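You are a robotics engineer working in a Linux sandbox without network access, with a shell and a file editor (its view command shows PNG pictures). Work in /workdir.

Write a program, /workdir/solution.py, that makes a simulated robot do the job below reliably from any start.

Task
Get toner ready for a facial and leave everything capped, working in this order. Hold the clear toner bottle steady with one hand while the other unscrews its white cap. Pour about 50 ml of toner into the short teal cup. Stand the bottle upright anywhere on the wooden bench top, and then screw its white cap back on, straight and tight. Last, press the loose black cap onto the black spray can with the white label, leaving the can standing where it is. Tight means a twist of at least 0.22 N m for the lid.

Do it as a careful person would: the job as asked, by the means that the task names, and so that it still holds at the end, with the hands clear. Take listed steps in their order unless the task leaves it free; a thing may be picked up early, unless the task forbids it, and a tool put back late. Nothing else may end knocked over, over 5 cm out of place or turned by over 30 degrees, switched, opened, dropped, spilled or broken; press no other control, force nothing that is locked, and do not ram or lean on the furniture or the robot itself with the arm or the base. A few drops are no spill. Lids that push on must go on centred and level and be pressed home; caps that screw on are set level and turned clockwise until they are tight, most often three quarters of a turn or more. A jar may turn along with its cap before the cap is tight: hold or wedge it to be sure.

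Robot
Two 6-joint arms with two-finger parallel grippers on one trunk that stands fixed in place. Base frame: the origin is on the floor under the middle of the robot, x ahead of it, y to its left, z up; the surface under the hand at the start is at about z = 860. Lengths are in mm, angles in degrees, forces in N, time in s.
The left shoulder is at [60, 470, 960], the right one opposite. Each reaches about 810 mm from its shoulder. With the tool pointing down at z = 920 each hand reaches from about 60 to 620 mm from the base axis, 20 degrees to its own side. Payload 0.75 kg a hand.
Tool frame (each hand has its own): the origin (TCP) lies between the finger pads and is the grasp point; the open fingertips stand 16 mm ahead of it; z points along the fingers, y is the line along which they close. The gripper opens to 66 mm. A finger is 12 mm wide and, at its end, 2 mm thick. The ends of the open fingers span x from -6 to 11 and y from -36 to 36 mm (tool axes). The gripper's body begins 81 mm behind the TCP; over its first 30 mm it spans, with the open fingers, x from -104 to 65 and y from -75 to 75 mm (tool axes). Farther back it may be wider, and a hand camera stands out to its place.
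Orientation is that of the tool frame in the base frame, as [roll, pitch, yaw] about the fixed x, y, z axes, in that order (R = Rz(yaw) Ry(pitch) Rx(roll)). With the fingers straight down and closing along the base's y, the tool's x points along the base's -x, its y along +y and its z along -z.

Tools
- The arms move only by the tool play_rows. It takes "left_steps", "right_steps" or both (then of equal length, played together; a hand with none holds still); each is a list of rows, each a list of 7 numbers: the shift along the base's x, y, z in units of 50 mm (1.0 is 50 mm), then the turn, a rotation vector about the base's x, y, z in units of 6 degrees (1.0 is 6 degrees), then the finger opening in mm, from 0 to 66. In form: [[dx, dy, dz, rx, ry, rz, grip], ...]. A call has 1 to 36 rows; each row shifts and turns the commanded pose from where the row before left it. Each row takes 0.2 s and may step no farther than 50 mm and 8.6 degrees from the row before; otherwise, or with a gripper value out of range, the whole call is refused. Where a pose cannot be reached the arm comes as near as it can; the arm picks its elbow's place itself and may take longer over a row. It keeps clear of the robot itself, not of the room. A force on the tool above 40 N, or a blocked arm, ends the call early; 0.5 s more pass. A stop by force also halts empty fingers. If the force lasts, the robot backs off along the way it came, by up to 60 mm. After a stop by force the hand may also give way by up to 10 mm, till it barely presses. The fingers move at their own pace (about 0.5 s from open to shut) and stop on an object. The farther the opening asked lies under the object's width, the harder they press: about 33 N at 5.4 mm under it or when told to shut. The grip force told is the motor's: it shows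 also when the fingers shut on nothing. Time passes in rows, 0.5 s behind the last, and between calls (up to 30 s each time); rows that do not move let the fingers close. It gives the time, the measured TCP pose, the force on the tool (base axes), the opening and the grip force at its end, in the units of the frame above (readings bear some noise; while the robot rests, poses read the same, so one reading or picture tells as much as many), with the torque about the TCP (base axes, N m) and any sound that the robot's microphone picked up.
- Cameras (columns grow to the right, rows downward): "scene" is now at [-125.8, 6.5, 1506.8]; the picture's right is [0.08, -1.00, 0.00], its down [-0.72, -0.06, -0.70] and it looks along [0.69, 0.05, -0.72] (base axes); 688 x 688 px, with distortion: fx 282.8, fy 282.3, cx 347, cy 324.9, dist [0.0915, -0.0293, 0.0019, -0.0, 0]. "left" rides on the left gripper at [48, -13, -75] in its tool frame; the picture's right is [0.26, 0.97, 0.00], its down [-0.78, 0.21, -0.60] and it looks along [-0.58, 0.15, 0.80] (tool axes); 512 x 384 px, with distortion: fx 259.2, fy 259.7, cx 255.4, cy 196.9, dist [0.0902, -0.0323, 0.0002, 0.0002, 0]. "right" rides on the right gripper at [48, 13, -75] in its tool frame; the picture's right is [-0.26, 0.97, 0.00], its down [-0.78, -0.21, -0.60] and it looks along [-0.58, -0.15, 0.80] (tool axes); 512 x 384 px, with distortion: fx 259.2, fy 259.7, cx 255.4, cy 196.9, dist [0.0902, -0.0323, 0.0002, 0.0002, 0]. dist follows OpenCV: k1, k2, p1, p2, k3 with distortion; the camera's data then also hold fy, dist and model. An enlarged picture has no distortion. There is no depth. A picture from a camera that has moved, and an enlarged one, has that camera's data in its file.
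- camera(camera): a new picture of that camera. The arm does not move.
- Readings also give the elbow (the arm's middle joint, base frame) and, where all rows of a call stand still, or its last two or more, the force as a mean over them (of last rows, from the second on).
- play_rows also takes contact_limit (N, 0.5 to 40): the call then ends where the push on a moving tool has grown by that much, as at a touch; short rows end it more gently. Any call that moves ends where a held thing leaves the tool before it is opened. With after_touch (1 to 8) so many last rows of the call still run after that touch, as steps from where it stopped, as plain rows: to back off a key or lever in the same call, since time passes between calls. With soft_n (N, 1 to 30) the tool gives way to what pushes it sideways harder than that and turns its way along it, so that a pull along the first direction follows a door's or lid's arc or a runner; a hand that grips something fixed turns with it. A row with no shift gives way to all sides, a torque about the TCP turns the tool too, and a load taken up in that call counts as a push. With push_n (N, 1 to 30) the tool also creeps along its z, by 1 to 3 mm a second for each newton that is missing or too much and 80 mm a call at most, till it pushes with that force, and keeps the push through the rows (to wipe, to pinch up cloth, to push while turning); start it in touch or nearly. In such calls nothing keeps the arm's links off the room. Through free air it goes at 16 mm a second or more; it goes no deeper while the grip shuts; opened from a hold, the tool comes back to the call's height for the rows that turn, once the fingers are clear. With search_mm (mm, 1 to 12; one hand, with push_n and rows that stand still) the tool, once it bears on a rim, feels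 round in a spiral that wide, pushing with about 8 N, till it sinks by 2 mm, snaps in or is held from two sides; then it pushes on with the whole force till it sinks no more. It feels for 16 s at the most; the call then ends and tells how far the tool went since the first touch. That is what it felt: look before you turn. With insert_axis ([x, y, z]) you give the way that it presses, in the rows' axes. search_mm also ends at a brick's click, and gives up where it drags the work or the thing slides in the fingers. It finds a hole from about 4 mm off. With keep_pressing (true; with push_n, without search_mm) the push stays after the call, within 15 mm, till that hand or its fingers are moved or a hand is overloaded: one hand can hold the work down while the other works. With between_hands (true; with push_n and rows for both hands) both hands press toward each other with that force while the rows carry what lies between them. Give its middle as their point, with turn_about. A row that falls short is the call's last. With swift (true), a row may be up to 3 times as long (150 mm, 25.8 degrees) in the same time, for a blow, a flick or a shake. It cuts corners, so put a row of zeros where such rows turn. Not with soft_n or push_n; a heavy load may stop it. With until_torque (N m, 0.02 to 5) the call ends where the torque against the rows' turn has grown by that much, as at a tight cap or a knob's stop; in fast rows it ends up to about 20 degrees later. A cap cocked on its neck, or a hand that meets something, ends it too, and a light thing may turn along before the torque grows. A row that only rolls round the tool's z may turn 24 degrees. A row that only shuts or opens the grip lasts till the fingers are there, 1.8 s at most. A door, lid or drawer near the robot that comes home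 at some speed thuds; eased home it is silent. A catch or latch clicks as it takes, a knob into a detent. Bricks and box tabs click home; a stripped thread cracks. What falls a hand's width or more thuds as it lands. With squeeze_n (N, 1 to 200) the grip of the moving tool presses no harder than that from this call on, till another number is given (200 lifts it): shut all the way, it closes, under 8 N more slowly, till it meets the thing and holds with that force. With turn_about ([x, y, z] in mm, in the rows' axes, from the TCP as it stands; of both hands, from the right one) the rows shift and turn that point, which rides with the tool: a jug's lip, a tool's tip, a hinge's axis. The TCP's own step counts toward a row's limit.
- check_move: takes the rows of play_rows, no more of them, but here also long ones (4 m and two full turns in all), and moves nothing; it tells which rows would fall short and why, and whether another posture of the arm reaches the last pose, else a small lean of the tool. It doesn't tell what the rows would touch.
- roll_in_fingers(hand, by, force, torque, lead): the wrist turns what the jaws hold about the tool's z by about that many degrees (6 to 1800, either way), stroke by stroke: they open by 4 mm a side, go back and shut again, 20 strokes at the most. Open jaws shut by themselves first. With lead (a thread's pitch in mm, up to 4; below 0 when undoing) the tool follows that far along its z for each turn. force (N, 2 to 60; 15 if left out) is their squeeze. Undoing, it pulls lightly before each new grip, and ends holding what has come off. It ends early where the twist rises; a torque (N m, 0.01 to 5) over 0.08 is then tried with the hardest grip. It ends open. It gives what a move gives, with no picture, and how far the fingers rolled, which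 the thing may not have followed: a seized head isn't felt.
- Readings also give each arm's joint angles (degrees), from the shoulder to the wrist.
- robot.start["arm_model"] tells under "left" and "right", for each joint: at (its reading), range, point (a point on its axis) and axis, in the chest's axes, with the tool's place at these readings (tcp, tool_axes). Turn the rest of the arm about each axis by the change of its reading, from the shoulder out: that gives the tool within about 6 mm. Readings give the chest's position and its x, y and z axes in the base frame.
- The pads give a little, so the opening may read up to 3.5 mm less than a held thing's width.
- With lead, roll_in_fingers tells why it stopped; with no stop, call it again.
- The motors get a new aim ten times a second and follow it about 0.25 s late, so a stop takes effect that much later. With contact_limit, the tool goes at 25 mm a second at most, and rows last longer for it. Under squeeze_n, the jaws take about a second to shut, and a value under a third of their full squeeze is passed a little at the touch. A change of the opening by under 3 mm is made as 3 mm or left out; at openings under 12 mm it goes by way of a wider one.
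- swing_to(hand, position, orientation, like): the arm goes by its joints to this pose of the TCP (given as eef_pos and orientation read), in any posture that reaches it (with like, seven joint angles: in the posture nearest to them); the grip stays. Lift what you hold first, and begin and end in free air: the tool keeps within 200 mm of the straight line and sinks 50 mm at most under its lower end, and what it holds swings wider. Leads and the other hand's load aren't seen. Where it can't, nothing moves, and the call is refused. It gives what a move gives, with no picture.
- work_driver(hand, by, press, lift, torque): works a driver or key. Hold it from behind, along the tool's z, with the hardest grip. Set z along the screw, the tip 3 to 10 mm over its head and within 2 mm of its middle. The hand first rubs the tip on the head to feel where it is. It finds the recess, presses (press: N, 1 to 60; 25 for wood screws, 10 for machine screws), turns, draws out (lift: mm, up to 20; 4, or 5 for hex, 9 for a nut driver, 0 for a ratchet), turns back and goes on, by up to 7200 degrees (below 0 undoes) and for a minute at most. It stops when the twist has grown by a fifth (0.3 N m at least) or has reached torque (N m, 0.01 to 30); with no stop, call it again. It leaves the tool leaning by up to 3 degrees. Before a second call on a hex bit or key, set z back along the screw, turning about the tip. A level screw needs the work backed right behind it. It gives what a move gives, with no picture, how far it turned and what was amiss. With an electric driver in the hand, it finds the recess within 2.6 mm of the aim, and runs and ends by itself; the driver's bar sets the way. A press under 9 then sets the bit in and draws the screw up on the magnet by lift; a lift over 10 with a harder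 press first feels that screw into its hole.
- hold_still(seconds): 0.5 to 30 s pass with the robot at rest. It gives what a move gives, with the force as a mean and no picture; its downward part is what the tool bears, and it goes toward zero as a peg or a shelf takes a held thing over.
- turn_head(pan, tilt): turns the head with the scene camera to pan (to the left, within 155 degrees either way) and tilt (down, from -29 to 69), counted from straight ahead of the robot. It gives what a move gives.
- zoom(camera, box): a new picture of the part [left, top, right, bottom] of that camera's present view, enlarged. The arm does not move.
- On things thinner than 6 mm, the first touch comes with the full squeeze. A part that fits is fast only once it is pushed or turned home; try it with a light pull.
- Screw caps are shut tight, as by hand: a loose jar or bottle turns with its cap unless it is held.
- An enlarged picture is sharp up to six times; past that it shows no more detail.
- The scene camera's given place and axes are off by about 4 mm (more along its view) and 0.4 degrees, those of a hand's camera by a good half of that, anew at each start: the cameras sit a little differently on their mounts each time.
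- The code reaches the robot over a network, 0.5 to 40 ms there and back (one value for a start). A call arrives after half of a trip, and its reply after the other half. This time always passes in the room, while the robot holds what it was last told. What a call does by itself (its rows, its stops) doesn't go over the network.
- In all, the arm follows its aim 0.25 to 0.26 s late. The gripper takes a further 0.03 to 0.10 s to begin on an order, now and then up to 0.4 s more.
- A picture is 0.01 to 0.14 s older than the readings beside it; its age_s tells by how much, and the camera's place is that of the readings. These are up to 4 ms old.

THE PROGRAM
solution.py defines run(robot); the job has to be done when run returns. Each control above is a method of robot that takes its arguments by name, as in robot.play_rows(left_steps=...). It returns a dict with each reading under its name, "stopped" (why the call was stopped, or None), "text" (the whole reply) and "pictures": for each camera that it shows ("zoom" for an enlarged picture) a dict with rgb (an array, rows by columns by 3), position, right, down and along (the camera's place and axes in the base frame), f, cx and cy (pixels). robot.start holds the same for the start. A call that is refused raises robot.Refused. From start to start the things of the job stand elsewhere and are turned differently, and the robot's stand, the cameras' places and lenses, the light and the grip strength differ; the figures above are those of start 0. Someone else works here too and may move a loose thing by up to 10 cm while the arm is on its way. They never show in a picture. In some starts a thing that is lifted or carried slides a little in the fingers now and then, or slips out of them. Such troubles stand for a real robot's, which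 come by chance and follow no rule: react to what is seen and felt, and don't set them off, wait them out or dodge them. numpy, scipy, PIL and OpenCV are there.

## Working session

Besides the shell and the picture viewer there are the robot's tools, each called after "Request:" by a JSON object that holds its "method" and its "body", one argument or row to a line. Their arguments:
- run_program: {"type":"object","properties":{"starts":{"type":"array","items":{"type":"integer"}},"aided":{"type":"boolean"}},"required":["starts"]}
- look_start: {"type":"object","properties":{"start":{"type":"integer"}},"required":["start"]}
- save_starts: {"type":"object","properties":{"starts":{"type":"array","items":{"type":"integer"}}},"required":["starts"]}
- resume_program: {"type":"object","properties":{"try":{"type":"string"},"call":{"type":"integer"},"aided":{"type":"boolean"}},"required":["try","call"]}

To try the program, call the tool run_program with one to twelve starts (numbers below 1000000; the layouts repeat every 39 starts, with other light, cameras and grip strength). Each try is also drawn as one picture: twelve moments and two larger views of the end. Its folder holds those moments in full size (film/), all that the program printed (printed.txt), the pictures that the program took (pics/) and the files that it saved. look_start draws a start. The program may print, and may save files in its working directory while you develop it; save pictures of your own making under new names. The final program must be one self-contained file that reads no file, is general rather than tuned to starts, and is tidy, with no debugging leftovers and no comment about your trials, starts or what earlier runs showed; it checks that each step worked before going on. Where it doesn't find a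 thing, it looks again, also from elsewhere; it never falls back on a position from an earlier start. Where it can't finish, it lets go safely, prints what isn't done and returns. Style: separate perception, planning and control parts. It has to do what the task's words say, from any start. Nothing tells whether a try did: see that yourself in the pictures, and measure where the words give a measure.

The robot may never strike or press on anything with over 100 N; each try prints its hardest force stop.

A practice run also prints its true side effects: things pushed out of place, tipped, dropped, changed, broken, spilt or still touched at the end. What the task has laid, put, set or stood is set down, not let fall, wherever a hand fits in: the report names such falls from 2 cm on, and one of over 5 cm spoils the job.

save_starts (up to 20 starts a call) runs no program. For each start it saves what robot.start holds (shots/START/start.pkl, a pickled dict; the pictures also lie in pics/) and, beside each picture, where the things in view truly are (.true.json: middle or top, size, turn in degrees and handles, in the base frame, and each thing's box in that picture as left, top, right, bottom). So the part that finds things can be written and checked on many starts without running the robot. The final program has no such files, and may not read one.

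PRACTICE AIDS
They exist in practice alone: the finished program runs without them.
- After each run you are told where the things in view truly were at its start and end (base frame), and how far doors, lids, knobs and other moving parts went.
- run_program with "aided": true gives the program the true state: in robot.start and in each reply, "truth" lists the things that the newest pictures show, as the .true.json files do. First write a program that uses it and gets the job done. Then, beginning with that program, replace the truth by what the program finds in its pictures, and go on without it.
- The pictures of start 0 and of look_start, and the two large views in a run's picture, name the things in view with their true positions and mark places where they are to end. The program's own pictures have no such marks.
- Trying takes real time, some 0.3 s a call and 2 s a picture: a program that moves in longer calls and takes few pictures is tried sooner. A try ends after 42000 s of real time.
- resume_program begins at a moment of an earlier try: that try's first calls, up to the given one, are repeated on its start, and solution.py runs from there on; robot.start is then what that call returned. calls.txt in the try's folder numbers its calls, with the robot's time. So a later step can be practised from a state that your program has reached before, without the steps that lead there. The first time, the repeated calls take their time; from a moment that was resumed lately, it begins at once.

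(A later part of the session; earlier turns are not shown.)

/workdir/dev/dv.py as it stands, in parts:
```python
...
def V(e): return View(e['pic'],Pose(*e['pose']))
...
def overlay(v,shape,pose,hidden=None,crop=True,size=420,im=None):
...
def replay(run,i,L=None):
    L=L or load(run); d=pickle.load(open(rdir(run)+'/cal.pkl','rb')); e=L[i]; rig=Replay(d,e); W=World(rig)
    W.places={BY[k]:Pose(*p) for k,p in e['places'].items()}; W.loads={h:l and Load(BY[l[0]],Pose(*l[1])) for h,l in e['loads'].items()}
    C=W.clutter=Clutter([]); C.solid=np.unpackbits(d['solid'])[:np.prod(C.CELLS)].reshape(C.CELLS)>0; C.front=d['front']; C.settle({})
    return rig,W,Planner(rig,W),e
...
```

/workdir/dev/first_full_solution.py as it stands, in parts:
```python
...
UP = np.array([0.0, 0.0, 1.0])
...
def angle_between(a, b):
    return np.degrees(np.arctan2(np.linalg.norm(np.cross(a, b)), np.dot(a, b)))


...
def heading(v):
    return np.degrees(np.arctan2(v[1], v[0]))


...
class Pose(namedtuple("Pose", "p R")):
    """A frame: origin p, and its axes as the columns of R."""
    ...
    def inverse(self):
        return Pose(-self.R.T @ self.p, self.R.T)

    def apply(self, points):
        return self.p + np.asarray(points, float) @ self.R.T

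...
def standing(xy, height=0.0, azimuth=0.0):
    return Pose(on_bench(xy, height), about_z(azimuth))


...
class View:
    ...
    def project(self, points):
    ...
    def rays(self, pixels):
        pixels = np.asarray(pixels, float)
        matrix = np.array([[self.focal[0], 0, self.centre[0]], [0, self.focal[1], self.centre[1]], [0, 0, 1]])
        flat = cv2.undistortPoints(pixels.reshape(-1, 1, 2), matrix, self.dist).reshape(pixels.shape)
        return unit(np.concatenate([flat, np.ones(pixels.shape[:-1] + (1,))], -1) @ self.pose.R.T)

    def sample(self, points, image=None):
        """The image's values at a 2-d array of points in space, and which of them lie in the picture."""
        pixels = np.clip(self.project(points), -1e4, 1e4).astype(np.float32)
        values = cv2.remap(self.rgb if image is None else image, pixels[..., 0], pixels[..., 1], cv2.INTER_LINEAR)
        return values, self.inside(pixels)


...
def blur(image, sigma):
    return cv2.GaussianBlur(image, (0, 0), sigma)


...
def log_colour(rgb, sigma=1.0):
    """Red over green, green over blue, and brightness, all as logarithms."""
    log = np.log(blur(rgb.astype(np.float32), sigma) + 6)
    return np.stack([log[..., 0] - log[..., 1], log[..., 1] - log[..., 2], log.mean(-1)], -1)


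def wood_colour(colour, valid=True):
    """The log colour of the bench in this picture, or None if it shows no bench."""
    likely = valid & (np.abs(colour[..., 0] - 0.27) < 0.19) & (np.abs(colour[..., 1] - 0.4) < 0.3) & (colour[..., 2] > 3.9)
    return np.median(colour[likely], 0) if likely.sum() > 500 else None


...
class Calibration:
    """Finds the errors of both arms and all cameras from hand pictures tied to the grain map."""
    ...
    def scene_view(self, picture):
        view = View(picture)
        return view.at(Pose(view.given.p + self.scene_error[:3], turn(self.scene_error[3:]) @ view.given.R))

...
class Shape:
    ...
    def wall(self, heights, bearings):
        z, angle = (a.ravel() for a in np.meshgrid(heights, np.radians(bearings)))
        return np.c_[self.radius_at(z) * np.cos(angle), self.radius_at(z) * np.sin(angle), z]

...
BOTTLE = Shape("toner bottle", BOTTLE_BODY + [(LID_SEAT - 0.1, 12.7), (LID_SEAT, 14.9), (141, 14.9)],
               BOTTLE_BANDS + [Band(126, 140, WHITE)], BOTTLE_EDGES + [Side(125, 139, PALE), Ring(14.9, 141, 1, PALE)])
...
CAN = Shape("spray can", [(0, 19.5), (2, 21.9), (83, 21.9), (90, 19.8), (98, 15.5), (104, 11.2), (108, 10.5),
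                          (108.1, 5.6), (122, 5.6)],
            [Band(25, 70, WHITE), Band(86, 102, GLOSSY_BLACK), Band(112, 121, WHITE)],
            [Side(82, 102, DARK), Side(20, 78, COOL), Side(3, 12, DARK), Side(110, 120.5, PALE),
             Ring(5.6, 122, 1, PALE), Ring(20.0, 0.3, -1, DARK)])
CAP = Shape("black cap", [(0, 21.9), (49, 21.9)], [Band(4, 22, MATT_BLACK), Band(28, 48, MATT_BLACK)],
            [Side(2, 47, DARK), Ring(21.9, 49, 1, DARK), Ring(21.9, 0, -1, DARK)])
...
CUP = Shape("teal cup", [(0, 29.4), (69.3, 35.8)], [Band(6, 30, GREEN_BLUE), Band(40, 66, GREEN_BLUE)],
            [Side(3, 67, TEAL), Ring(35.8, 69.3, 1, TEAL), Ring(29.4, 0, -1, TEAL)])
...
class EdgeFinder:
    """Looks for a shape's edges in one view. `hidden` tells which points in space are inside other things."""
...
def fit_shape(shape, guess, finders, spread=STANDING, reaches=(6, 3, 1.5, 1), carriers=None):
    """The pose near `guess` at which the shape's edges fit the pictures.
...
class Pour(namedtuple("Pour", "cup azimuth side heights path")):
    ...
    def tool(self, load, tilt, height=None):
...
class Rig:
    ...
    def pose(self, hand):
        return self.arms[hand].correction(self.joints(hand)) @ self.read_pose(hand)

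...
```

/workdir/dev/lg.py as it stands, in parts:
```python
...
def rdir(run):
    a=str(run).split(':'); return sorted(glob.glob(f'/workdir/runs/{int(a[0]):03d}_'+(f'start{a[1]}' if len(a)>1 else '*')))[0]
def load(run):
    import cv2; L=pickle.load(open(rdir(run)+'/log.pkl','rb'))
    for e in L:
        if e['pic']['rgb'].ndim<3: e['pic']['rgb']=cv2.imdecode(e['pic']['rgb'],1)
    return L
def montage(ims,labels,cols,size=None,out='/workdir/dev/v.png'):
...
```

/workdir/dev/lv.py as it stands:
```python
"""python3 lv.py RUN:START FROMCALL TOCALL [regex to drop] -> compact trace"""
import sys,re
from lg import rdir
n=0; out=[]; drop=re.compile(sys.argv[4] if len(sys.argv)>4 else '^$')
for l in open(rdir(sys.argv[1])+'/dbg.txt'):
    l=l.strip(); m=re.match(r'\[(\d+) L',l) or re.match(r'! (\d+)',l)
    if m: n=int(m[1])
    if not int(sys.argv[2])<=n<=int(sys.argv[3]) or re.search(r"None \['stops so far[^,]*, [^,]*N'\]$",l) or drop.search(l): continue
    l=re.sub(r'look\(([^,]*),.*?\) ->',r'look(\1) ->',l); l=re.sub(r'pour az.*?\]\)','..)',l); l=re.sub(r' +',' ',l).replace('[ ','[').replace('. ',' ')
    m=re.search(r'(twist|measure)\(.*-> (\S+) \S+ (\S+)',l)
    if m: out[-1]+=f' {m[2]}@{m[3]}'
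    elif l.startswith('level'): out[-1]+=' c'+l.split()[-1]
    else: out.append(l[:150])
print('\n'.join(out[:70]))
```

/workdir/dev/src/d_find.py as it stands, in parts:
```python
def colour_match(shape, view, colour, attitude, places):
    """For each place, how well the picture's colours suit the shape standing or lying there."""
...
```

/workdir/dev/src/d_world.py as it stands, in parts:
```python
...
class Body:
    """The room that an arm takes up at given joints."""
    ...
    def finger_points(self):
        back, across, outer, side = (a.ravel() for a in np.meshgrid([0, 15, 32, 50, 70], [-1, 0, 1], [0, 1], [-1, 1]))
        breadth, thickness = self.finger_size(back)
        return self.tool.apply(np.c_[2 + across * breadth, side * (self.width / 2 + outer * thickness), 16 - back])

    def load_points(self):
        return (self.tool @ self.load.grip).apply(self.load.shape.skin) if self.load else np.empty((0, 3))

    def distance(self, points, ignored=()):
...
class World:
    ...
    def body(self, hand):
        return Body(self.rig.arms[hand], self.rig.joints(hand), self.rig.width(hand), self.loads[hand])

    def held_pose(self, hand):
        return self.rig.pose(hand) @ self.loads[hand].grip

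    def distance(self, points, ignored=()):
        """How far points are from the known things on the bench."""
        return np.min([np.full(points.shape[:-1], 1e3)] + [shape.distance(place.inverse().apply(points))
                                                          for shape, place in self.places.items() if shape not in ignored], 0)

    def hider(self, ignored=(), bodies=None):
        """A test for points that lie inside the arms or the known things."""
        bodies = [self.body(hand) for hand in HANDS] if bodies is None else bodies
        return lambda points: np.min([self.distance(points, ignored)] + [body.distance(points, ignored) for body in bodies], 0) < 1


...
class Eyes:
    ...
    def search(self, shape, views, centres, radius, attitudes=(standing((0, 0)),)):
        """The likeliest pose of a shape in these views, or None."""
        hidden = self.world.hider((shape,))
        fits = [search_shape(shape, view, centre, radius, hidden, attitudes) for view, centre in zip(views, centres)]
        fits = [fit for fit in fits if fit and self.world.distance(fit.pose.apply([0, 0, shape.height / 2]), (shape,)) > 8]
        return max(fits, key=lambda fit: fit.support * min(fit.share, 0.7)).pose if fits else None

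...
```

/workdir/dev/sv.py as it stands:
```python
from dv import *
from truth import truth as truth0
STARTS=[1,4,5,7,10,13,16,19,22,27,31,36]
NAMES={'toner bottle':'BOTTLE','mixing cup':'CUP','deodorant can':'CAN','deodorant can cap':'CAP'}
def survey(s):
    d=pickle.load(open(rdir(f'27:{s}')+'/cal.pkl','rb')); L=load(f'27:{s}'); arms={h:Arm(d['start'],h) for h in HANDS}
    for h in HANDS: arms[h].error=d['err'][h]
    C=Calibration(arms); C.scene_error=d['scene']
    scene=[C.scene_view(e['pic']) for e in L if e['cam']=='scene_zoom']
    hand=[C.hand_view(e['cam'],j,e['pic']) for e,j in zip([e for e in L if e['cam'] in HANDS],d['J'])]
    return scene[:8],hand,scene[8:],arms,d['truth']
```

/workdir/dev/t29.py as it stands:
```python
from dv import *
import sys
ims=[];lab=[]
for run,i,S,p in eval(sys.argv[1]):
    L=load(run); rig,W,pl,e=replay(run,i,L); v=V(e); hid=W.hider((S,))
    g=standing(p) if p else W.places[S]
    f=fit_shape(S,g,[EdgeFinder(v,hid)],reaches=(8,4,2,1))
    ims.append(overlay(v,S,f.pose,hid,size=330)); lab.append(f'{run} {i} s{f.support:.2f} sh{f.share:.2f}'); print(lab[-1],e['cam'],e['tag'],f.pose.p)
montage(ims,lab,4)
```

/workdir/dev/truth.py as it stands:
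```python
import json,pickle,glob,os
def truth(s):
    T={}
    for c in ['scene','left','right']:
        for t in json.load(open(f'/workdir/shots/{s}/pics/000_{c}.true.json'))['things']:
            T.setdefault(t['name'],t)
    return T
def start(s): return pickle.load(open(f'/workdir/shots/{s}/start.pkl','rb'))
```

```bash
cd /workdir/dev
cat > bm.py <<'E'
from sv import *
import sys
def tiles(run):
    d=pickle.load(open(rdir(run)+'/cal.pkl','rb')); L=load(run); C=Calibration({}); C.scene_error=d['scene']
    T=truth0(int(run.split(':')[1])%39); T2={t['name']:t for e in L[:8] for t in e['truth'] or []}; T.update(T2)
    return [C.scene_view(e['pic']) for e in L[:8]],T
RUNS=[f'27:{s}' for s in STARTS]+[f'30:{s}' for s in range(1,13)]
TILES=[(x, y) for x in (340, 560) for y in (-260, 0, 260, 480)]
if __name__=='__main__':
  for run in RUNS:
    vs,T=tiles(run); out=[]
    for n,k in NAMES.items():
        S=globals()[k]; c=np.array(T[n]['centre']); v=vs[np.argmin([np.hypot(*(c[:2]-t)) for t in TILES])]
        f=fit_shape(S,standing(c),[EdgeFinder(v)],reaches=(12,6,3,1.5,1)); col=log_colour(v.rgb); col-=wood_colour(col)
        eye=f.pose.inverse().apply(v.pose.p)
        cs=[np.median(v.sample(f.pose.apply(S.wall(np.linspace(b.low,b.high,3),heading(eye)+np.array([-45,-15,15,45])))[None],col)[0][0],0) for b in S.bands]
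        out.append('%s %.0f s%.2f m%.2f'%(k,np.hypot(*(f.pose.p-c)[:2]),f.support,colour_match(S,v,col,f.pose,np.zeros((1,3)))[0])+(' '+' '.join('%.2f'%x for x in np.r_[cs[1],cs[0][2],cs[2][2]]) if k=='BOTTLE' else ''))
    print(run,' | '.join(out))
E
python3 bm.py
```

```text
27:1 BOTTLE 4 s0.89 m0.74 -0.19 -0.31 0.15 -0.20 -0.12 | CUP 7 s0.98 m0.66 | CAN 6 s0.96 m0.79 | CAP 5 s0.97 m0.65
27:4 BOTTLE 3 s0.89 m0.58 -0.19 -0.35 0.38 0.10 0.04 | CUP 4 s0.97 m0.66 | CAN 1 s0.90 m0.80 | CAP 1 s1.00 m0.70
27:5 BOTTLE 7 s0.98 m0.52 -0.18 -0.30 0.18 -0.09 -0.09 | CUP 8 s0.99 m0.60 | CAN 6 s0.95 m0.78 | CAP 6 s1.00 m0.69
27:7 BOTTLE 5 s1.00 m0.73 -0.19 -0.32 0.22 -0.15 -0.14 | CUP 7 s0.98 m0.61 | CAN 4 s0.88 m0.86 | CAP 5 s0.99 m0.63
27:10 BOTTLE 3 s1.00 m0.75 -0.19 -0.31 0.24 0.01 0.03 | CUP 5 s0.99 m0.66 | CAN 3 s0.90 m0.83 | CAP 3 s0.81 m0.71
27:13 BOTTLE 2 s0.96 m0.81 -0.18 -0.29 0.32 -0.11 -0.09 | CUP 2 s0.98 m0.69 | CAN 3 s0.87 m0.80 | CAP 2 s0.75 m0.61
27:16 BOTTLE 4 s1.00 m0.81 -0.17 -0.31 0.30 -0.11 -0.12 | CUP 5 s0.97 m0.56 | CAN 4 s0.92 m0.81 | CAP 4 s0.84 m0.65Traceback (most recent call last):
  File "/workdir/dev/bm.py", line 13, in <module>
    S=globals()[k]; c=np.array(T[n]['centre']); v=vs[np.argmin([np.hypot(*(c[:2]-t)) for t in TILES])]
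                               ~^^^
KeyError: 'deodorant can cap'
```

```bash
cd /workdir/dev; python3 - <<'E'
s=open('bm.py').read()
s=s.replace("T.update(T2)","T.update(T2); T.update({t['name']:t for t in d.get('truth') or []} if isinstance(d.get('truth'),list) else d.get('truth') or {})")
open('bm.py','w').write(s)
E
python3 bm.py 2>&1 | tail -17
```

```text
27:13 BOTTLE 2 s0.96 m0.81 -0.18 -0.29 0.32 -0.11 -0.09 | CUP 2 s0.98 m0.69 | CAN 3 s0.87 m0.80 | CAP 2 s0.75 m0.61
27:16 BOTTLE 4 s1.00 m0.81 -0.17 -0.31 0.30 -0.11 -0.12 | CUP 5 s0.97 m0.56 | CAN 4 s0.92 m0.81 | CAP 4 s0.84 m0.65
27:19 BOTTLE 1 s1.00 m0.74 -0.19 -0.28 0.17 -0.13 -0.10 | CUP 3 s0.97 m0.67 | CAN 0 s0.85 m0.81 | CAP 1 s0.80 m0.67
27:22 BOTTLE 4 s0.93 m0.74 -0.19 -0.33 0.15 -0.17 -0.12 | CUP 5 s0.91 m0.51 | CAN 4 s0.97 m0.73 | CAP 1 s1.00 m0.65
27:27 BOTTLE 4 s1.00 m0.77 -0.18 -0.30 0.25 -0.10 -0.16 | CUP 3 s0.97 m0.56 | CAN 5 s0.95 m0.82 | CAP 5 s0.85 m0.65
27:31 BOTTLE 4 s0.93 m0.77 -0.18 -0.31 0.27 -0.12 -0.06 | CUP 3 s1.00 m0.67 | CAN 5 s0.94 m0.78 | CAP 5 s0.87 m0.57
27:36 BOTTLE 2 s0.99 m0.72 -0.20 -0.32 0.20 -0.18 -0.11 | CUP 2 s0.99 m0.65 | CAN 3 s0.96 m0.80 | CAP 5 s0.85 m0.62
30:1 BOTTLE 4 s0.89 m0.74 -0.19 -0.31 0.14 -0.20 -0.12 | CUP 6 s0.98 m0.66 | CAN 5 s0.96 m0.79 | CAP 5 s0.99 m0.65
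30:2 BOTTLE 3 s0.99 m0.79 -0.17 -0.31 0.24 -0.08 -0.07 | CUP 3 s0.97 m0.64 | CAN 4 s0.92 m0.82 | CAP 4 s0.78 m0.62
30:3 BOTTLE 1 s0.92 m0.78 -0.18 -0.31 0.19 -0.18 -0.13 | CUP 2 s0.97 m0.68 | CAN 2 s0.99 m0.79 | CAP 2 s1.00 m0.65
30:4 BOTTLE 2 s0.89 m0.58 -0.20 -0.35 0.37 0.10 0.04 | CUP 4 s0.97 m0.66 | CAN 1 s0.90 m0.80 | CAP 1 s1.00 m0.69
30:5 BOTTLE 7 s0.98 m0.52 -0.19 -0.29 0.17 -0.10 -0.10 | CUP 8 s0.99 m0.61 | CAN 6 s0.94 m0.77 | CAP 6 s1.00 m0.69
Traceback (most recent call last):
  File "/workdir/dev/bm.py", line 13, in <module>
    S=globals()[k]; c=np.array(T[n]['centre']); v=vs[np.argmin([np.hypot(*(c[:2]-t)) for t in TILES])]
                               ~^^^
KeyError: 'deodorant can cap'
```

```bash
cd /workdir/dev; python3 - <<'E'
s=open('bm.py').read()
s=s.replace("for e in L[:8] for t in","for e in L[:30][::-1] for t in")
open('bm.py','w').write(s)
E
python3 bm.py 2>&1 | tail -7; cat > t30.py <<'E'
from bm import *
vs,T=tiles('30:12'); v=vs[2]; col=log_colour(v.rgb); col-=wood_colour(col)
x,y=np.meshgrid(*[np.arange(-130,131,4.0)]*2); P=np.c_[x.ravel()+340,y.ravel()+260,0*x.ravel()]
m=colour_match(BOTTLE,v,col,standing((0,0)),P).reshape(x.shape)
for k in sorted(np.flatnonzero((m==ndimage.maximum_filter(m,7))&(m>.15)),key=lambda k:-m.flat[k])[:8]:
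    f=fit_shape(BOTTLE,standing(P[k]),[EdgeFinder(v)],reaches=(12,6,3,1.5,1)); print(P[k],m.flat[k],f.pose.p,f.support,f.share)
montage([vs[2].rgb,vs[1].rgb],['',''],2,600)
E
python3 t30.py
```

```text
30:6 BOTTLE 4 s0.99 m0.82 -0.19 -0.30 0.25 -0.10 -0.06 | CUP 3 s0.99 m0.73 | CAN 3 s0.95 m0.81 | CAP 5 s0.67 m0.66
30:7 BOTTLE 5 s0.99 m0.72 -0.19 -0.32 0.22 -0.15 -0.14 | CUP 6 s0.98 m0.60 | CAN 5 s0.87 m0.84 | CAP 3 s0.80 m0.62
30:8 BOTTLE 3 s1.00 m0.73 -0.18 -0.32 0.38 0.03 0.05 | CUP 4 s1.00 m0.71 | CAN 3 s0.92 m0.75 | CAP 5 s0.72 m0.71
30:9 BOTTLE 6 s1.00 m0.79 -0.19 -0.31 0.28 -0.15 -0.14 | CUP 10 s1.00 m0.70 | CAN 4 s0.87 m0.77 | CAP 5 s0.61 m0.38
30:10 BOTTLE 4 s1.00 m0.76 -0.19 -0.31 0.24 0.00 0.04 | CUP 6 s0.99 m0.66 | CAN 3 s0.89 m0.83 | CAP 3 s0.83 m0.72
30:11 BOTTLE 4 s1.00 m0.80 -0.18 -0.31 0.27 -0.11 -0.10 | CUP 7 s0.99 m0.68 | CAN 5 s0.94 m0.79 | CAP 3 s0.83 m0.65
30:12 BOTTLE 7 s1.00 m0.43 -0.14 -0.24 0.14 -0.08 0.00 | CUP 9 s0.98 m0.64 | CAN 5 s0.79 m0.65 | CAP 6 s0.74 m0.65
[334. 130.  -0.] 0.60452425 [342.89 126.35 860.  ] 0.6320770826849917 1.0
[418. 154.   0.] 0.439671 [416.71 158.86 860.  ] 0.18171323306394585 0.5481927710843374
[398. 146.   0.] 0.41638887 [500.58 177.98 860.  ] 0.1384613979821918 0.5178571428571429
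```

View /workdir/dev/v.png

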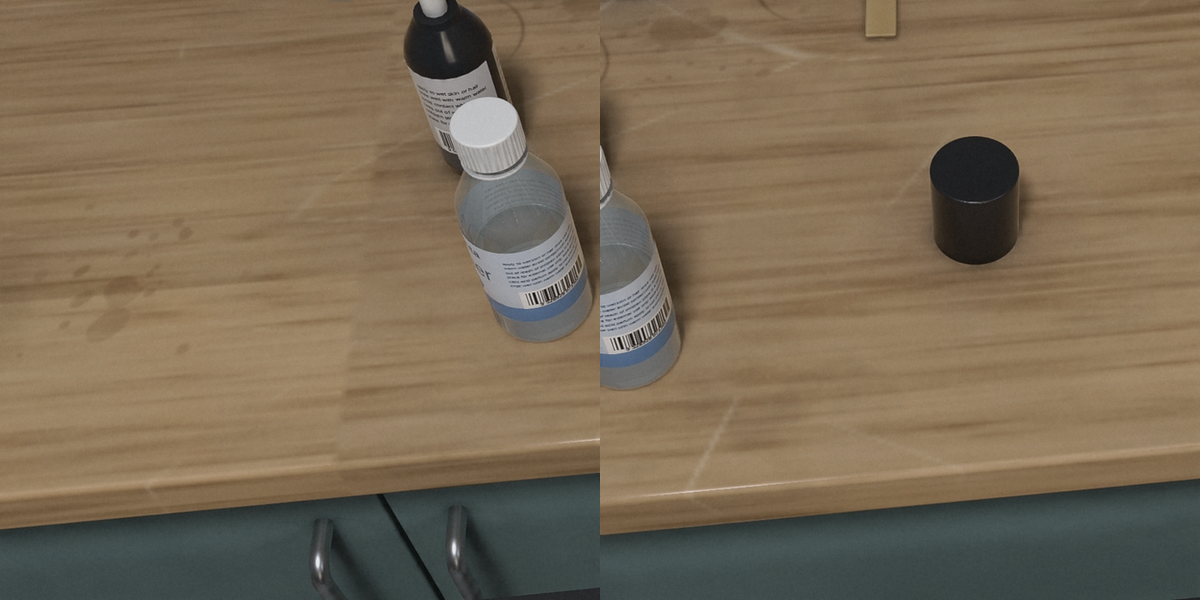

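```bash
cd /workdir/dev; cat > t31.py <<'E'
from dv import *
ims=[];lab=[]
for s in range(1,13):
    run=f'30:{s}'; L=load(run)
    for i,e in enumerate(L):
        if e['cam'] in('right_zoom','left_zoom') and e['tag'].endswith('look'):
            rig,W,pl,e=replay(run,i,L); v=V(e)
            S=min(W.places,key=lambda S:angle_between(W.places[S].apply([0,0,S.height/2])-v.pose.p,v.pose.axis)); hid=W.hider((S,))
            f=fit_shape(S,W.places[S],[EdgeFinder(v,hid)],reaches=(8,4,2,1))
            lab.append(f'{run} {i} {S.name} s{f.support:.2f} sh{f.share:.2f} {(f.pose.p-W.places[S].p)[:2].round(1)}'); print(lab[-1]); ims.append(overlay(v,S,f.pose,hid,size=260))
montage(ims[:20],lab[:20],5)
E
python3 t31.py | head -40
```

```text
30:2 36 toner bottle s0.00 sh0.00 [0. 0.]
30:2 286 spray can s0.00 sh0.00 [0. 0.]
30:2 289 spray can s0.00 sh0.00 [0. 0.]
30:3 93 teal cup s0.98 sh0.57 [-1.1 -0.7]
30:6 172 black cap s1.00 sh1.00 [-3.3  1. ]
30:7 194 black cap s0.55 sh1.00 [ 0.6 -1.6]
30:7 206 black cap s0.55 sh1.00 [ 0.4 -1.3]
30:7 218 black cap s0.55 sh1.00 [ 0.3 -1.3]
30:7 230 black cap s0.55 sh1.00 [ 0.5 -1.2]
30:7 246 black cap s0.56 sh1.00 [ 0.5 -1.2]
30:7 258 black cap s0.56 sh1.00 [ 0.5 -1.4]
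30:7 270 black cap s0.56 sh1.00 [ 0.4 -1.2]
30:7 282 black cap s0.56 sh1.00 [ 0.5 -1.4]
30:7 298 black cap s0.56 sh1.00 [ 0.4 -1.4]
30:7 310 black cap s0.55 sh1.00 [ 0.5 -1.3]
30:7 322 black cap s0.56 sh1.00 [ 0.6 -1.4]
30:7 334 black cap s0.56 sh1.00 [ 0.5 -1.5]
```

View /workdir/dev/v.png

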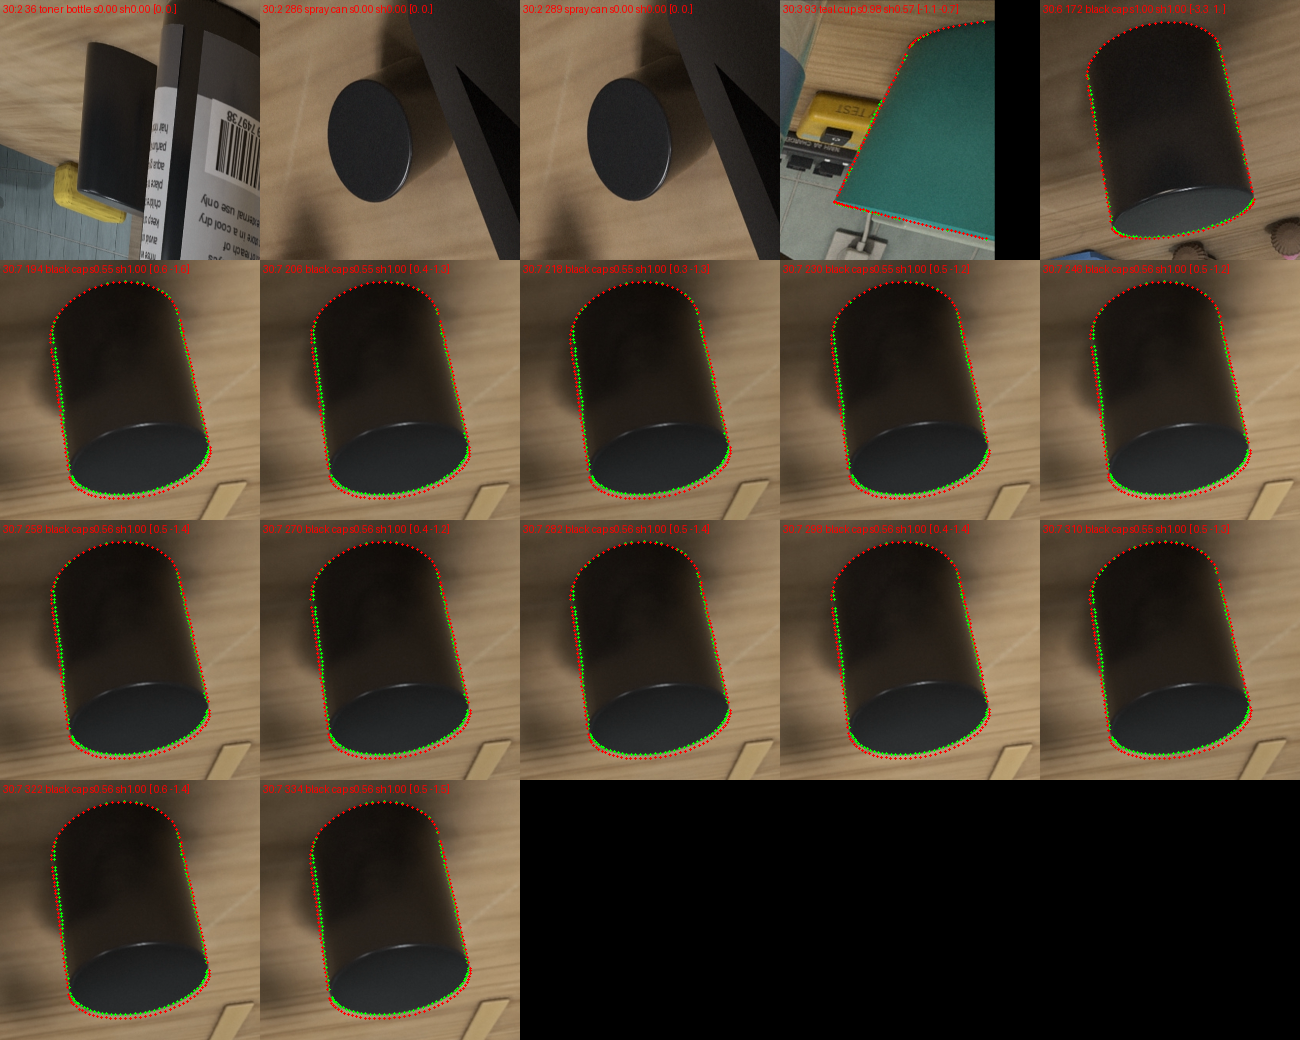

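```bash
cd /workdir/dev; cat > t32.py <<'E'
from dv import *
import sys
class EF(EdgeFinder):
    def __init__(s,view,hidden,g):
        s.view,s.hidden=view,hidden; I=view.rgb.astype(np.float32)
        s.log=np.log(blur(I,1.0)+12) if g==0 else blur((I/130)**g,1.0)/g
def swell(S,v,pose,g):
    F=EF(v,None,g); f=fit_shape(S,pose,[F],(5,5,3,1e-3,1e-3),reaches=(4,2,2)); pts,n,found,w,sc=F.search(S,f.pose,2)
    r=((found-v.project(f.pose.apply(pts)))*n).sum(1)/sc; A=np.c_[n,np.ones(len(r))]; ok=(w>.5)&(abs(r)<1.6)
    return np.linalg.lstsq(A[ok],r[ok],rcond=None)[0][2]
for s in range(1,13):
    run=f'30:{s}'; L=load(run); out=[]
    for S in (CAP,CUP,CAN,BOTTLE):
        es=[e for e in L[26:31] if e['cam']=='scene_zoom']; P=L[31]['places'] if len(L)>31 else L[-1]['places']
        if S.name not in P: continue
        pose=Pose(*P[S.name]); e=min(es,key=lambda e:angle_between(pose.apply([0,0,S.height/2])-e['pose'][0],V(e).rays([V(e).size/2])[0]))
        out.append(S.name[-4:]+' '+' '.join('%5.2f'%swell(S,V(e),pose,g) for g in (0,1,2.2)))
    print(s,' | '.join(out))
for run,i in(('30:7',194),('30:6',172)):
    e=load(run)[i]; print([round(swell(CAP,V(e),Pose(*e['places']['black cap']),g),2) for g in (0,1,2.2)])
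E
python3 t32.py
```

```text
1  cap -0.35 -0.26 -0.21 |  cup -0.04 -0.06  0.07 |  can  0.09 -0.11 -0.22 | ttle  0.17  0.04 -0.10
2  cap -0.42 -0.33 -0.18 |  cup -0.05 -0.07 -0.02 |  can  0.07 -0.12 -0.21 | ttle  0.05 -0.09 -0.07
3  cap -0.40 -0.29 -0.21 |  cup -0.14 -0.16 -0.05 |  can -0.11 -0.18  0.07 | ttle  0.17  0.03 -0.14
4  cap -0.31 -0.23 -0.20 |  cup -0.02 -0.06 -0.03 |  can  0.05 -0.07 -0.19 | ttle  0.12  0.00 -0.14
5  cap -0.31 -0.22 -0.16 |  cup  0.03 -0.01  0.05 |  can  0.07 -0.10 -0.25 | ttle  0.09 -0.10 -0.21
6  cap -0.38 -0.30 -0.12 |  cup -0.07 -0.07 -0.12 |  can -0.00 -0.05 -0.14 | ttle  0.09 -0.07 -0.10
7  cap -0.48 -0.36 -0.28 |  cup -0.09 -0.10  0.07 |  can -0.25 -0.40 -0.13 | ttle  0.01 -0.15 -0.19
8  cap -0.41 -0.32 -0.26 |  cup -0.03 -0.08 -0.07 |  can  0.08 -0.13 -0.49 | ttle  0.05 -0.06 -0.18
9  cap -0.42 -0.28 -0.21 |  cup -0.12 -0.12  0.02 |  can  0.05 -0.19 -0.15 | ttle  0.04 -0.06 -0.17
10  cap -0.41 -0.30 -0.23 |  cup -0.04 -0.06 -0.02 |  can  0.03 -0.16 -0.28 | ttle  0.05 -0.09 -0.20
11  cap -0.39 -0.31 -0.26 |  cup -0.09 -0.14  0.01 |  can  0.06 -0.19 -0.30 | ttle  0.09 -0.11 -0.24
12  cup  0.02 -0.04  0.03 |  can  0.11 -0.10 -0.15
[np.float64(-0.08), np.float64(-0.04), np.float64(-0.01)]
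[np.float64(-0.02), np.float64(-0.02), np.float64(0.05)]
```

```bash
cd /workdir/dev; for s in 1 3 5 6 11; do echo "== $s"; grep -B2 -A4 -E "\] find\(" ../runs/030_start$s/dbg.txt | grep -v "stops so" | sed -E 's/ +/ /g; s/look\(([^,]*),.*\) ->/look(\1) ->/' | cut -c1-130 | head -24; done
```

```text
== 1
 L45 look(white cap) -> [358.1 -57.9 123. ] true[357. -62. 133.] 
 L47 doubtful(None) -> (spray can) 
 [116 L47 t158] find(spray can)
 L48 search(spray can,(.),([490.9 -71.2 860. ]),140) -> None 
 L56 search(spray can,.,.,130) -> [490.7 -71.1 0. ] cpu2
 L57 look(spray can) -> [490.7 -71.2 0. ] true[491. -76. 61.] 
 EXC close Trouble('the right hand has missed the white cap')
--
 [149 L57 t213] take(toner bottle,.)
 L59 look(toner bottle) -> None true[363. -80. 69.] 
 [151 L59 t213] find(toner bottle)
 L60 search(toner bottle,(.),([356.8 -59.4 860. ]),140) -> [363.4 -75.9 0. ] 
 L61 look(toner bottle) -> [363.1 -76. 0. ] true[363. -80. 69.] 
 L61 steadying(toner bottle) -> left q[ 61. 22. 122. 3. -45. -3.] [363.1 -76. 66. ] az-61 
 L63 look(toner bottle) -> [363.3 -76. 0. ] true[363. -80. 69.] 
== 3
 [144 L50 t198] release(right)
 L52 look(white cap) -> [ 315.6 -279.7 0. ] true[ 317. -279. 9.] 
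 [148 L52 t202] find(white cap)
 L53 search(white cap,(.),([ 315.6 -279.7 860. ]),140) -> None 
 ! 150 play_rows stopped in row 5 (left hand): the held thing left the tool; the commanded pose is now the measured one ['stopped 
 EXC find Stopped('the left arm stopped: stopped in row 5 (left hand): the held thing left the tool; the commanded pose is now the
 EXC set_down Stopped('the left arm stopped: stopped in row 5 (left hand): the held thing left the tool; the commanded pose is now
--
 [156 L53 t217] take(open bottle,.)
 L55 look(open bottle) -> [316.3 -75. 0. ] true[318. -76. 69.] 
 [158 L55 t217] find(open bottle)
 L56 search(open bottle,(.),([316.3 -75. 860. ]),140) -> [316.4 -75. 0. ] 
 L57 look(open bottle) -> [316.3 -75.1 0. ] true[318. -76. 69.] 
 L57 take(left,open bottle,(10,20)) -> left q[ 64. 20. 126. 2. -45. 2.] [316.3 -75.1 66. ] az-65 
 L59 look(open bottle) -> [316.3 -75.1 0. ] true[318. -76. 69.] 
== 5
 L54 check_grip(left,(scene)) -> True grip[65. -1. 10.6] tilt0.8 mid[316.6 -20.4 96. ] true[313. -16. 96.] 
 L55 look(teal cup) -> None true[354. 326. 35.] 
 [139 L55 t214] find(teal cup)
 L56 search(teal cup,(.),([360.8 322.6 860. ]),140) -> None 
 ! 141 play_rows stopped in row 5 (left hand): the held thing left the tool; the commanded pose is now the measured one ['stopped 
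 EXC find Stopped('the left arm stopped: stopped in row 5 (left hand): the held thing left the tool; the commanded pose is now the
 EXC pour Stopped('the left arm stopped: stopped in row 5 (left hand): the held thing left the tool; the commanded pose is now the
--
 [145 L56 t225] take(open bottle,.)
 L58 look(open bottle) -> [323.6 -33.2 0. ] true[319. -28. 69.] 
 [147 L58 t225] find(open bottle)
 L59 search(open bottle,(.),([323.6 -33.2 860. ]),140) -> [325.3 -34.7 0. ] 
 L60 look(open bottle) -> [323.7 -35. 0. ] true[321. -30. 69.] 
 L60 take(left,open bottle,(10,20)) -> left q[ 63. 16. 133. -2. -47. 4.] [323.7 -35. 66. ] az-62 
 L62 look(open bottle) -> [325.8 -34.6 0. ] true[320. -30. 69.] 
--
 L63 check_grip(left,(scene)) -> True grip[65.9 -2.1 9.4] tilt1.9 mid[325.1 -33.6 94.3] true[321. -29. 95.] 
 L64 look(teal cup) -> None true[354. 326. 35.] 
 [158 L64 t237] find(teal cup)
 L65 search(teal cup,(.),([360.8 322.6 860. ]),140) -> None 
 L73 search(teal cup,.,.,130) -> [361. 322.6 0. ] 
 L74 look(teal cup) -> [361.1 322.7 0. ] true[354. 326. 35.] 
 L74 pour() -> pour az-26 side1 h[157, 132, 117, 97, 92, 92] q[ 11. -6. 163. -13. -57. -28.] 
== 6
 [268 L111 t294] set_down(left,.)
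 L112 doubtful(None) -> (teal cup) 
 [269 L112 t294] find(teal cup)
 L113 search(teal cup,(.),([604.9 413.4 860. ]),140) -> [610. 412.5 -0. ] 
 L114 look(teal cup) -> [609.8 412.2 -0. ] true[607. 411. 35.] 
 L114 work_spot() -> left q[ 62. 30. 102. -3. -29. -3.] [367.3 -64.5 66.7] az-60 
 L116 check_grip(left,(scene)) -> True grip[65.2 0.3 9.4] tilt1.0 mid[363.3 -63.2 101.4] true[359. -64. 102.] 
== 11
 L156 check_grip(left,(scene)) -> False grip[16.2 0. 26.8] tilt0.2 mid[378.6 -95.9 50.8] true[380. -99. 51.] 
 L157 look(spray can) -> None true[476. 61. 61.] 
 [420 L157 t451] find(spray can)
 L158 search(spray can,(.),([472.3 64.3 860. ]),140) -> None 
 L166 search(spray can,.,.,130) -> [472.3 64.3 0. ] cpu2
 L167 look(spray can) -> [472.3 64.3 0. ] true[476. 61. 61.] 
 L167 cap_over_can(left) -> left q[46. 25. 64. -2. 60. -2.] [472.8 63.9 122.8] az-45 
```

```bash
cd /workdir/dev; cat > mv.py <<'E'
"""python3 mv.py RUN: true moves of things that were not in a hand"""
import sys,glob,pickle,numpy as np
for d in sorted(glob.glob(f'/workdir/runs/{int(sys.argv[1]):03d}_*'),key=lambda d:int(d.split('start')[1])):
    L=pickle.load(open(d+'/log.pkl','rb')); last={}; out=[]
    for i,e in enumerate(L):
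        for t in e['truth'] or []:
            c=np.array(t.get('centre') or t.get('top')); n=t['name']
            if n in last and np.linalg.norm(c-last[n][0])>3.5:
                held={'toner bottle':'bottle','lid':'','deodorant can cap':'black'}.get(n)
                if held is None or not any(l and held in l[0] for x in L[max(0,last[n][1]-1):i+1] for l in x['loads'].values()): out.append(f"{n} L{last[n][1]}-{i} {e['tag']} {(c-last[n][0]).astype(int).tolist()}")
            last[n]=c,i
    print(d.split('start')[1],out[:6])
E
python3 mv.py 30 | cut -c1-600; python3 lv.py 30:3 128 158 'stops so' | cut -c1-170
```

```text
1 ['battery L10-10 19:survey [0, -64, 0]', 'battery L10-12 25:survey [0, 64, 0]', 'battery L12-15 34:survey [0, -96, 0]', 'battery L15-15 34:survey [0, 32, 0]', 'battery L15-15 34:survey [0, 32, 0]', 'battery L15-16 37:survey [0, 32, 0]']
2 ['battery L9-9 16:survey [0, -32, 0]', 'battery L9-9 16:survey [0, -64, 0]', 'battery L9-10 19:survey [0, 96, 0]', 'battery L10-10 19:survey [0, -32, 0]', 'battery L10-10 19:survey [0, -64, 0]', 'battery L12-12 25:survey [0, 64, 0]']
3 ['battery L9-9 16:survey [0, -32, 0]', 'battery L9-9 16:survey [0, -64, 0]', 'toothbrush L9-9 16:survey [60, 10, 0]', 'battery L9-10 19:survey [0, 96, 0]', 'battery L10-10 19:survey [0, -32, 0]', 'battery L10-10 19:survey [0, -64, 0]']
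4 ['battery L9-9 16:survey [0, -32, 0]', 'battery L9-9 16:survey [0, -32, 0]', 'battery L9-9 16:survey [0, -32, 0]', 'battery L9-10 19:survey [0, 96, 0]', 'battery L10-10 19:survey [0, -32, 0]', 'battery L10-10 19:survey [0, -32, 0]']
5 ['battery L9-9 16:survey [0, -64, 0]', 'battery L9-9 16:survey [0, -32, 0]', 'toothbrush L9-9 16:survey [60, 10, 0]', 'battery L9-10 19:survey [0, 96, 0]', 'battery L10-10 19:survey [0, -32, 0]', 'battery L10-10 19:survey [0, -32, 0]']
6 ['battery L9-9 16:survey [0, -32, 0]', 'battery L9-9 16:survey [0, -32, 0]', 'battery L9-9 16:survey [0, -32, 0]', 'battery L9-10 19:survey [0, 64, 0]', 'battery L10-10 19:survey [0, -32, 0]', 'battery L10-10 19:survey [0, 64, 0]']
7 ['battery L9-9 16:survey [0, -32, 0]', 'battery L9-9 16:survey [0, -64, 0]', 'battery L9-10 19:survey [0, 96, 0]', 'battery L10-10 19:survey [0, -32, 0]', 'battery L10-10 19:survey [0, -64, 0]', 'battery L12-12 25:survey [0, 64, 0]']
8 ['battery L9-9 16:survey [0, -32, 0]', 'toothbrush L9-9 16:survey [60, 10, 0]', 'battery L9-10 19:survey [0, 32, 0]', 'battery L10-10 19:survey [0, -32, 0]', 'battery L10-10 19:survey [0, -64, 0]', 'battery L11-11 22:survey [0, 32, 0]']
9 ['battery L10-10 19:survey [0, -64, 0]', 'battery L12-12 25:survey [0, 64, 0]', 'battery L12-14 31:survey [0, -64, 0]', 'battery L14-15 34:survey [0, -32, 0]', 'battery L15-15 34:survey [0, 32, 0]', 'battery L15-16 37:survey [0, 64, 0]']
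10 ['battery L9-9 16:survey [0, -32, 0]', 'battery L9-9 16:survey [0, -32, 0]', 'battery L9-9 16:survey [0, -32, 0]', 'battery L9-10 19:survey [0, 96, 0]', 'battery L10-10 19:survey [0, -32, 0]', 'battery L10-10 19:survey [0, -32, 0]']
11 ['battery L9-9 16:survey [0, -32, 0]', 'battery L9-9 16:survey [0, -32, 0]', 'battery L9-9 16:survey [0, -32, 0]', 'battery L9-10 19:survey [0, 64, 0]', 'battery L10-10 19:survey [0, -32, 0]', 'battery L10-10 19:survey [0, 64, 0]']
12 ['battery L9-9 16:survey [0, -32, 0]', 'battery L9-9 16:survey [0, -32, 0]', 'battery L9-9 16:survey [0, -32, 0]', 'battery L10-10 19:survey [0, 32, 0]', 'battery L10-10 19:survey [0, 32, 0]', 'battery L10-10 19:survey [0, 32, 0]']
[136 L47 t185] lift(right,20)
L48 check_grip(right,(scene)) -> True grip[0.5 -0.2 9.8] tilt0.6 mid[311.2 -60.6 183.1] true[311 -61 184.]
[138 L48 t186] set_down(right,.)
L49 put_aside(right) -> right q[39 1 122 -3 58 2.] [309.3 -279.5 9.8] az37
L50 check_grip(right,(scene)) -> False grip[0.5 -0.2 9.8] tilt0.1 mid[309.8 -280 38.9] true[312 -280 40.]
[144 L50 t198] release(right)
L52 look(white cap) -> [315.6 -279.7 0 ] true[317 -279 9.]
[148 L52 t202] find(white cap)
L53 search(white cap,(.),([315.6 -279.7 860 ]),140) -> None
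! 150 play_rows stopped in row 5 (left hand): the held thing left the tool; the commanded pose is now the measured one ['stopped in row 5 (left hand):
EXC find Stopped('the left arm stopped: stopped in row 5 (left hand): the held thing left the tool; the commanded pose is now the measured one')
EXC set_down Stopped('the left arm stopped: stopped in row 5 (left hand): the held thing left the tool; the commanded pose is now the measured one')
EXC uncap Stopped('the left arm stopped: stopped in row 5 (left hand): the held thing left the tool; the commanded pose is now the measured one')
[150 L53 t204] let_go()
[150 L53 t204] release(right)
[153 L53 t210] release(left)
[156 L53 t217] uncap()
[156 L53 t217] pour()
[156 L53 t217] take(open bottle,.)
L55 look(open bottle) -> [316.3 -75 0 ] true[318 -76 69.]
[158 L55 t217] find(open bottle)
L56 search(open bottle,(.),([316.3 -75 860 ]),140) -> [316.4 -75 0 ]
L57 look(open bottle) -> [316.3 -75.1 0 ] true[318 -76 69.]
L57 take(left,open bottle,(10,20)) -> left q[64 20 126 2 -45 2.] [316.3 -75.1 66 ] az-65
L59 look(open bottle) -> [316.3 -75.1 0 ] true[318 -76 69.]
L59 close(left,open bottle) -> None left [316.1 -75.9 67.2] F[-5 13.3 4.7] w47.2 ff33.2
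```

```bash
cd /workdir/dev; sed -i "s/            if n in last and/            if n not in('battery','toothbrush') and n in last and/" mv.py; python3 mv.py 30 | cut -c1-420; sed -n '148,152p' ../runs/030_start3/calls.txt;  sed -n '139,143p' ../runs/030_start5/calls.txt; python3 lv.py 30:2 404 420 'stops so' | cut -c1-170
```

```text
1 []
2 []
3 ['mixing cup L108-109 274:pour/measure [3, -3, -2]']
4 []
5 []
6 ['mixing cup L71-72 192:pour/run_toner/measure [1, 5, 4]', 'mixing cup L75-76 200:pour/run_toner/measure [3, -7, -4]', 'deodorant can L195-196 607:cap_can/lift/check_grip [-3, -2, 0]']
7 []
8 []
9 []
10 []
11 []
12 []
148 202.0 s zoom
149 202.1 s zoom
150 204.4 s play_rows
151 205.7 s play_rows
152 207.2 s play_rows
139 214.2 s zoom
140 214.5 s zoom
141 216.7 s play_rows
142 217.4 s play_rows
143 218.9 s play_rows
[406 L189 t491] lift(left)
L190 check_grip(left,(scene)) -> True grip[62.8 0.2 20.7] tilt0.4 mid[410.2 236.9 96.3] true[411 241 97.]
[408 L190 t492] set_down(left,.)
L191 work_spot() -> left q[78 33 88 81 -38 -65.] [310 -100.7 66.1] az-36
! 411 play_rows stopped in row 8 (left hand): the held thing left the tool; the commanded pose is now the measured one ['heard: thud', 'stopped in row
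EXC set_down Stopped('the left arm stopped: stopped in row 8 (left hand): the held thing left the tool; the commanded pose is now the measured one')
EXC steady_bottle Stopped('the left arm stopped: stopped in row 8 (left hand): the held thing left the tool; the commanded pose is now the measured on
EXC recap Stopped('the left arm stopped: stopped in row 8 (left hand): the held thing left the tool; the commanded pose is now the measured one')
[411 L191 t497] let_go()
[412 L191 t498] release(left)
[415 L191 t505] recap()
[415 L191 t505] steady_bottle()
L191 steadying(open bottle) -> None
[415 L191 t505] take(open bottle,.)
L193 look(open bottle) -> None true[444 200 69.]
[417 L193 t505] find(open bottle)
L194 search(open bottle,(.),([449.7 175.6 860 ]),140) -> [442 196 0.]
L195 look(open bottle) -> [441.9 196 0 ] true[444 200 69.]
L195 take(left,open bottle,(10,20,30,40)) -> left q[35 -5 149 -1 -34 -3.] [441.9 196 66 ] az-36
L196 doubtful(open bottle) -> (black cap)
L197 look(open bottle) -> [441.9 196 0 ] true[444 200 69.]
```

```bash
cd /workdir/dev; python3 lv.py 30:6 150 270 'stops so' | cut -c1-900 | head -30; cat > t33.py <<'E'
from dv import *
import sys
run=sys.argv[1]; L=load(run); idx=[int(x) for x in sys.argv[2:]]
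for i in idx:
    rig,W,pl,e=replay(run,i,L); b=W.body('left'); cup=W.places[CUP]; T={t['name']:t for t in e['truth']}
    d=lambda p:CUP.distance(cup.inverse().apply(p)).min()
    print(i,'load %.1f skin %.1f fing %.1f'%(d(b.load_points()),d(b.tool.apply(Body.SKIN)),d(b.finger_points())),'tilt %.0f'%angle_between(W.held_pose('left').axis,UP),'mid',W.held_pose('left').apply([0,0,69]),T.get('toner bottle',{}).get('centre'),'cup',cup.p[:2],T['mixing cup']['centre'],T['mixing cup']['tilt'])
montage([L[i]['pic']['rgb'] for i in idx],idx,4,330)
E
python3 t33.py 30:6 58 64 70 72 75 76 100 108
```

```text
[161 L57 t210] lift(right,20)
L58 check_grip(right,(scene)) -> True grip[1.1 0.1 21.5] tilt0.4 mid[364.6 -60.1 174.6] true[358 -61 176.]
[163 L58 t211] set_down(right,.)
L59 put_aside(right) -> right q[41 13 102 -4 67 1.] [365.9 -219.3 21.5] az39
L61 check_grip(right,(scene)) -> True grip[1.1 0.1 20 ] tilt0.0 mid[366.6 -219.8 40.7] true[361 -221 40.]
[169 L61 t222] release(right)
L63 look(white cap) -> [366.9 -219.6 -0 ] true[361 -220 9.]
[175 L63 t230] pour()
[175 L63 t230] lift(left)
L64 check_grip(left,(scene)) -> True grip[63.6 0 11 ] tilt1.0 mid[364.1 -60.7 94.6] true[360 -62 95.]
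L66 look(teal cup) -> [604.9 413.1 -0 ] true[602 412 35.]
L66 pour() -> pour az-6 side1 h[157, 132, 117, 97, 92, 92] q[1 21 119 -4 -41 -37.]
L68 look(teal cup) -> [604.9 413.5 -0 ] true[602 412 35.]
L68 watch(..) -> [57.2 38.9 36.3 4.6 43.3 143.3]
L70 look(teal cup) -> [604.9 413.4 -0 ] true[602 412 35.] c0.08 0.00@tilt34.7
L72 check_grip(left,(scene,right)) -> True grip[66.4 0.1 8 ] tilt34.6 mid[604.9 472.6 102.1] true[602 470 104.]
[191 L72 t252] run_toner(pour az-6 side1 h[157, 132, 117, 97, 92, 92] q[1 21 119 -4 -41 -37.],58) c0.21 0.00@tilt57.0 c0.14 0.00@tilt58.7 c0.14 0.00@tilt59.4 c0.10 0.00@tilt60.3 c0.01 0.00@tilt61.6 c0.01 0.00@tilt63.1 c0.01 0.00@tilt63.8 c0.01 0.00@tilt64.7 c0.01 0.00@tilt65.9 c0.01 0.00@tilt66.6 c0.01 0.00@tilt67.8 c0.01 0.00@tilt68.8 c0.04 0.00@tilt69.9 c0.04 0.00@tilt71.1 c0.03 0.00@tilt72.1 c0.01 0.00@tilt72.7 c0.01 0.00@tilt74.0 c0.02 0.00@tilt74.9 c0.05 0.00@tilt76.2 c0.03 0.00@tilt76.9 c0.06 0.00@tilt77.9 c0.02 0.00@tilt79.0 c0.02 0.00@tilt79.7 c0.05 0.00@tilt81.0 c0.04 0.00@tilt82.0 c0.05 0.00@tilt83.2 c0.08 0.00@tilt84.1 c0.06 0.00@tilt84.9 c0.18 0.00@tilt85.8 c0.13 0.00@tilt87.0 c0.11 0.00@tilt87.8 c0.07 0.00@tilt88.9 c0.18 0.00@tilt89.9 c0.03 0.00@tilt90.8 c0.10 0.00@tilt91.8 c0.51 41.57@tilt93.2 c0.59 48.58@tilt92.9 c0.87 49.63@tilt35.3 c0.90 49.63@tilt35.3
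[268 L111 t294] recap()
[268 L111 t294] steady_bottle()
[268 L111 t294] set_down(left,.)
L112 doubtful(None) -> (teal cup)
[269 L112 t294] find(teal cup)
L113 search(teal cup,(.),([604.9 413.4 860 ]),140) -> [610 412.5 -0 ]
L114 look(teal cup) -> [609.8 412.2 -0 ] true[607 411 35.]
L114 work_spot() -> left q[62 30 102 -3 -29 -3.] [367.3 -64.5 66.7] az-60
L116 check_grip(left,(scene)) -> True grip[65.2 0.3 9.4] tilt1.0 mid[363.3 -63.2 101.4] true[359 -64 102.]
58 load 470.8 skin 380.3 fing 424.5 tilt 0 mid [363.29 -59.92 928.99] [359.0, -61.0, 929.0] cup [604.97 413.26] [602.0, 412.0, 895.0] 0
64 load 470.3 skin 378.7 fing 421.8 tilt 1 mid [364.09 -60.72 954.61] [360.0, -62.0, 955.0] cup [604.97 413.26] [602.0, 412.0, 895.0] 0
70 load 13.7 skin 36.2 fing 7.4 tilt 35 mid [610.01 470.73 963.93] [602.0, 470.0, 964.0] cup [604.88 413.42] [602.0, 412.0, 895.0] 0
72 load 20.9 skin 25.2 fing 7.8 tilt 57 mid [611.5  485.7  959.84] [609.0, 482.0, 961.0] cup [604.88 413.42] [603.0, 417.0, 899.0] 8
75 load 23.0 skin 23.7 fing 7.5 tilt 60 mid [613.9  486.88 961.63] [611.0, 483.0, 963.0] cup [604.88 413.42] [604.0, 418.0, 899.0] 10
76 load 19.2 skin 25.4 fing 4.3 tilt 62 mid [613.33 487.62 957.48] [611.0, 484.0, 958.0] cup [604.88 413.42] [607.0, 411.0, 895.0] 0
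100 load 13.7 skin 31.4 fing 20.2 tilt 86 mid [612.99 489.93 958.33] [611.0, 486.0, 958.0] cup [604.88 413.42] [607.0, 411.0, 895.0] 0
108 load 16.7 skin 32.3 fing 23.5 tilt 93 mid [612.89 489.5  965.8 ] [610.0, 486.0, 965.0] cup [604.88 413.42] [607.0, 411.0, 895.0] 0
```

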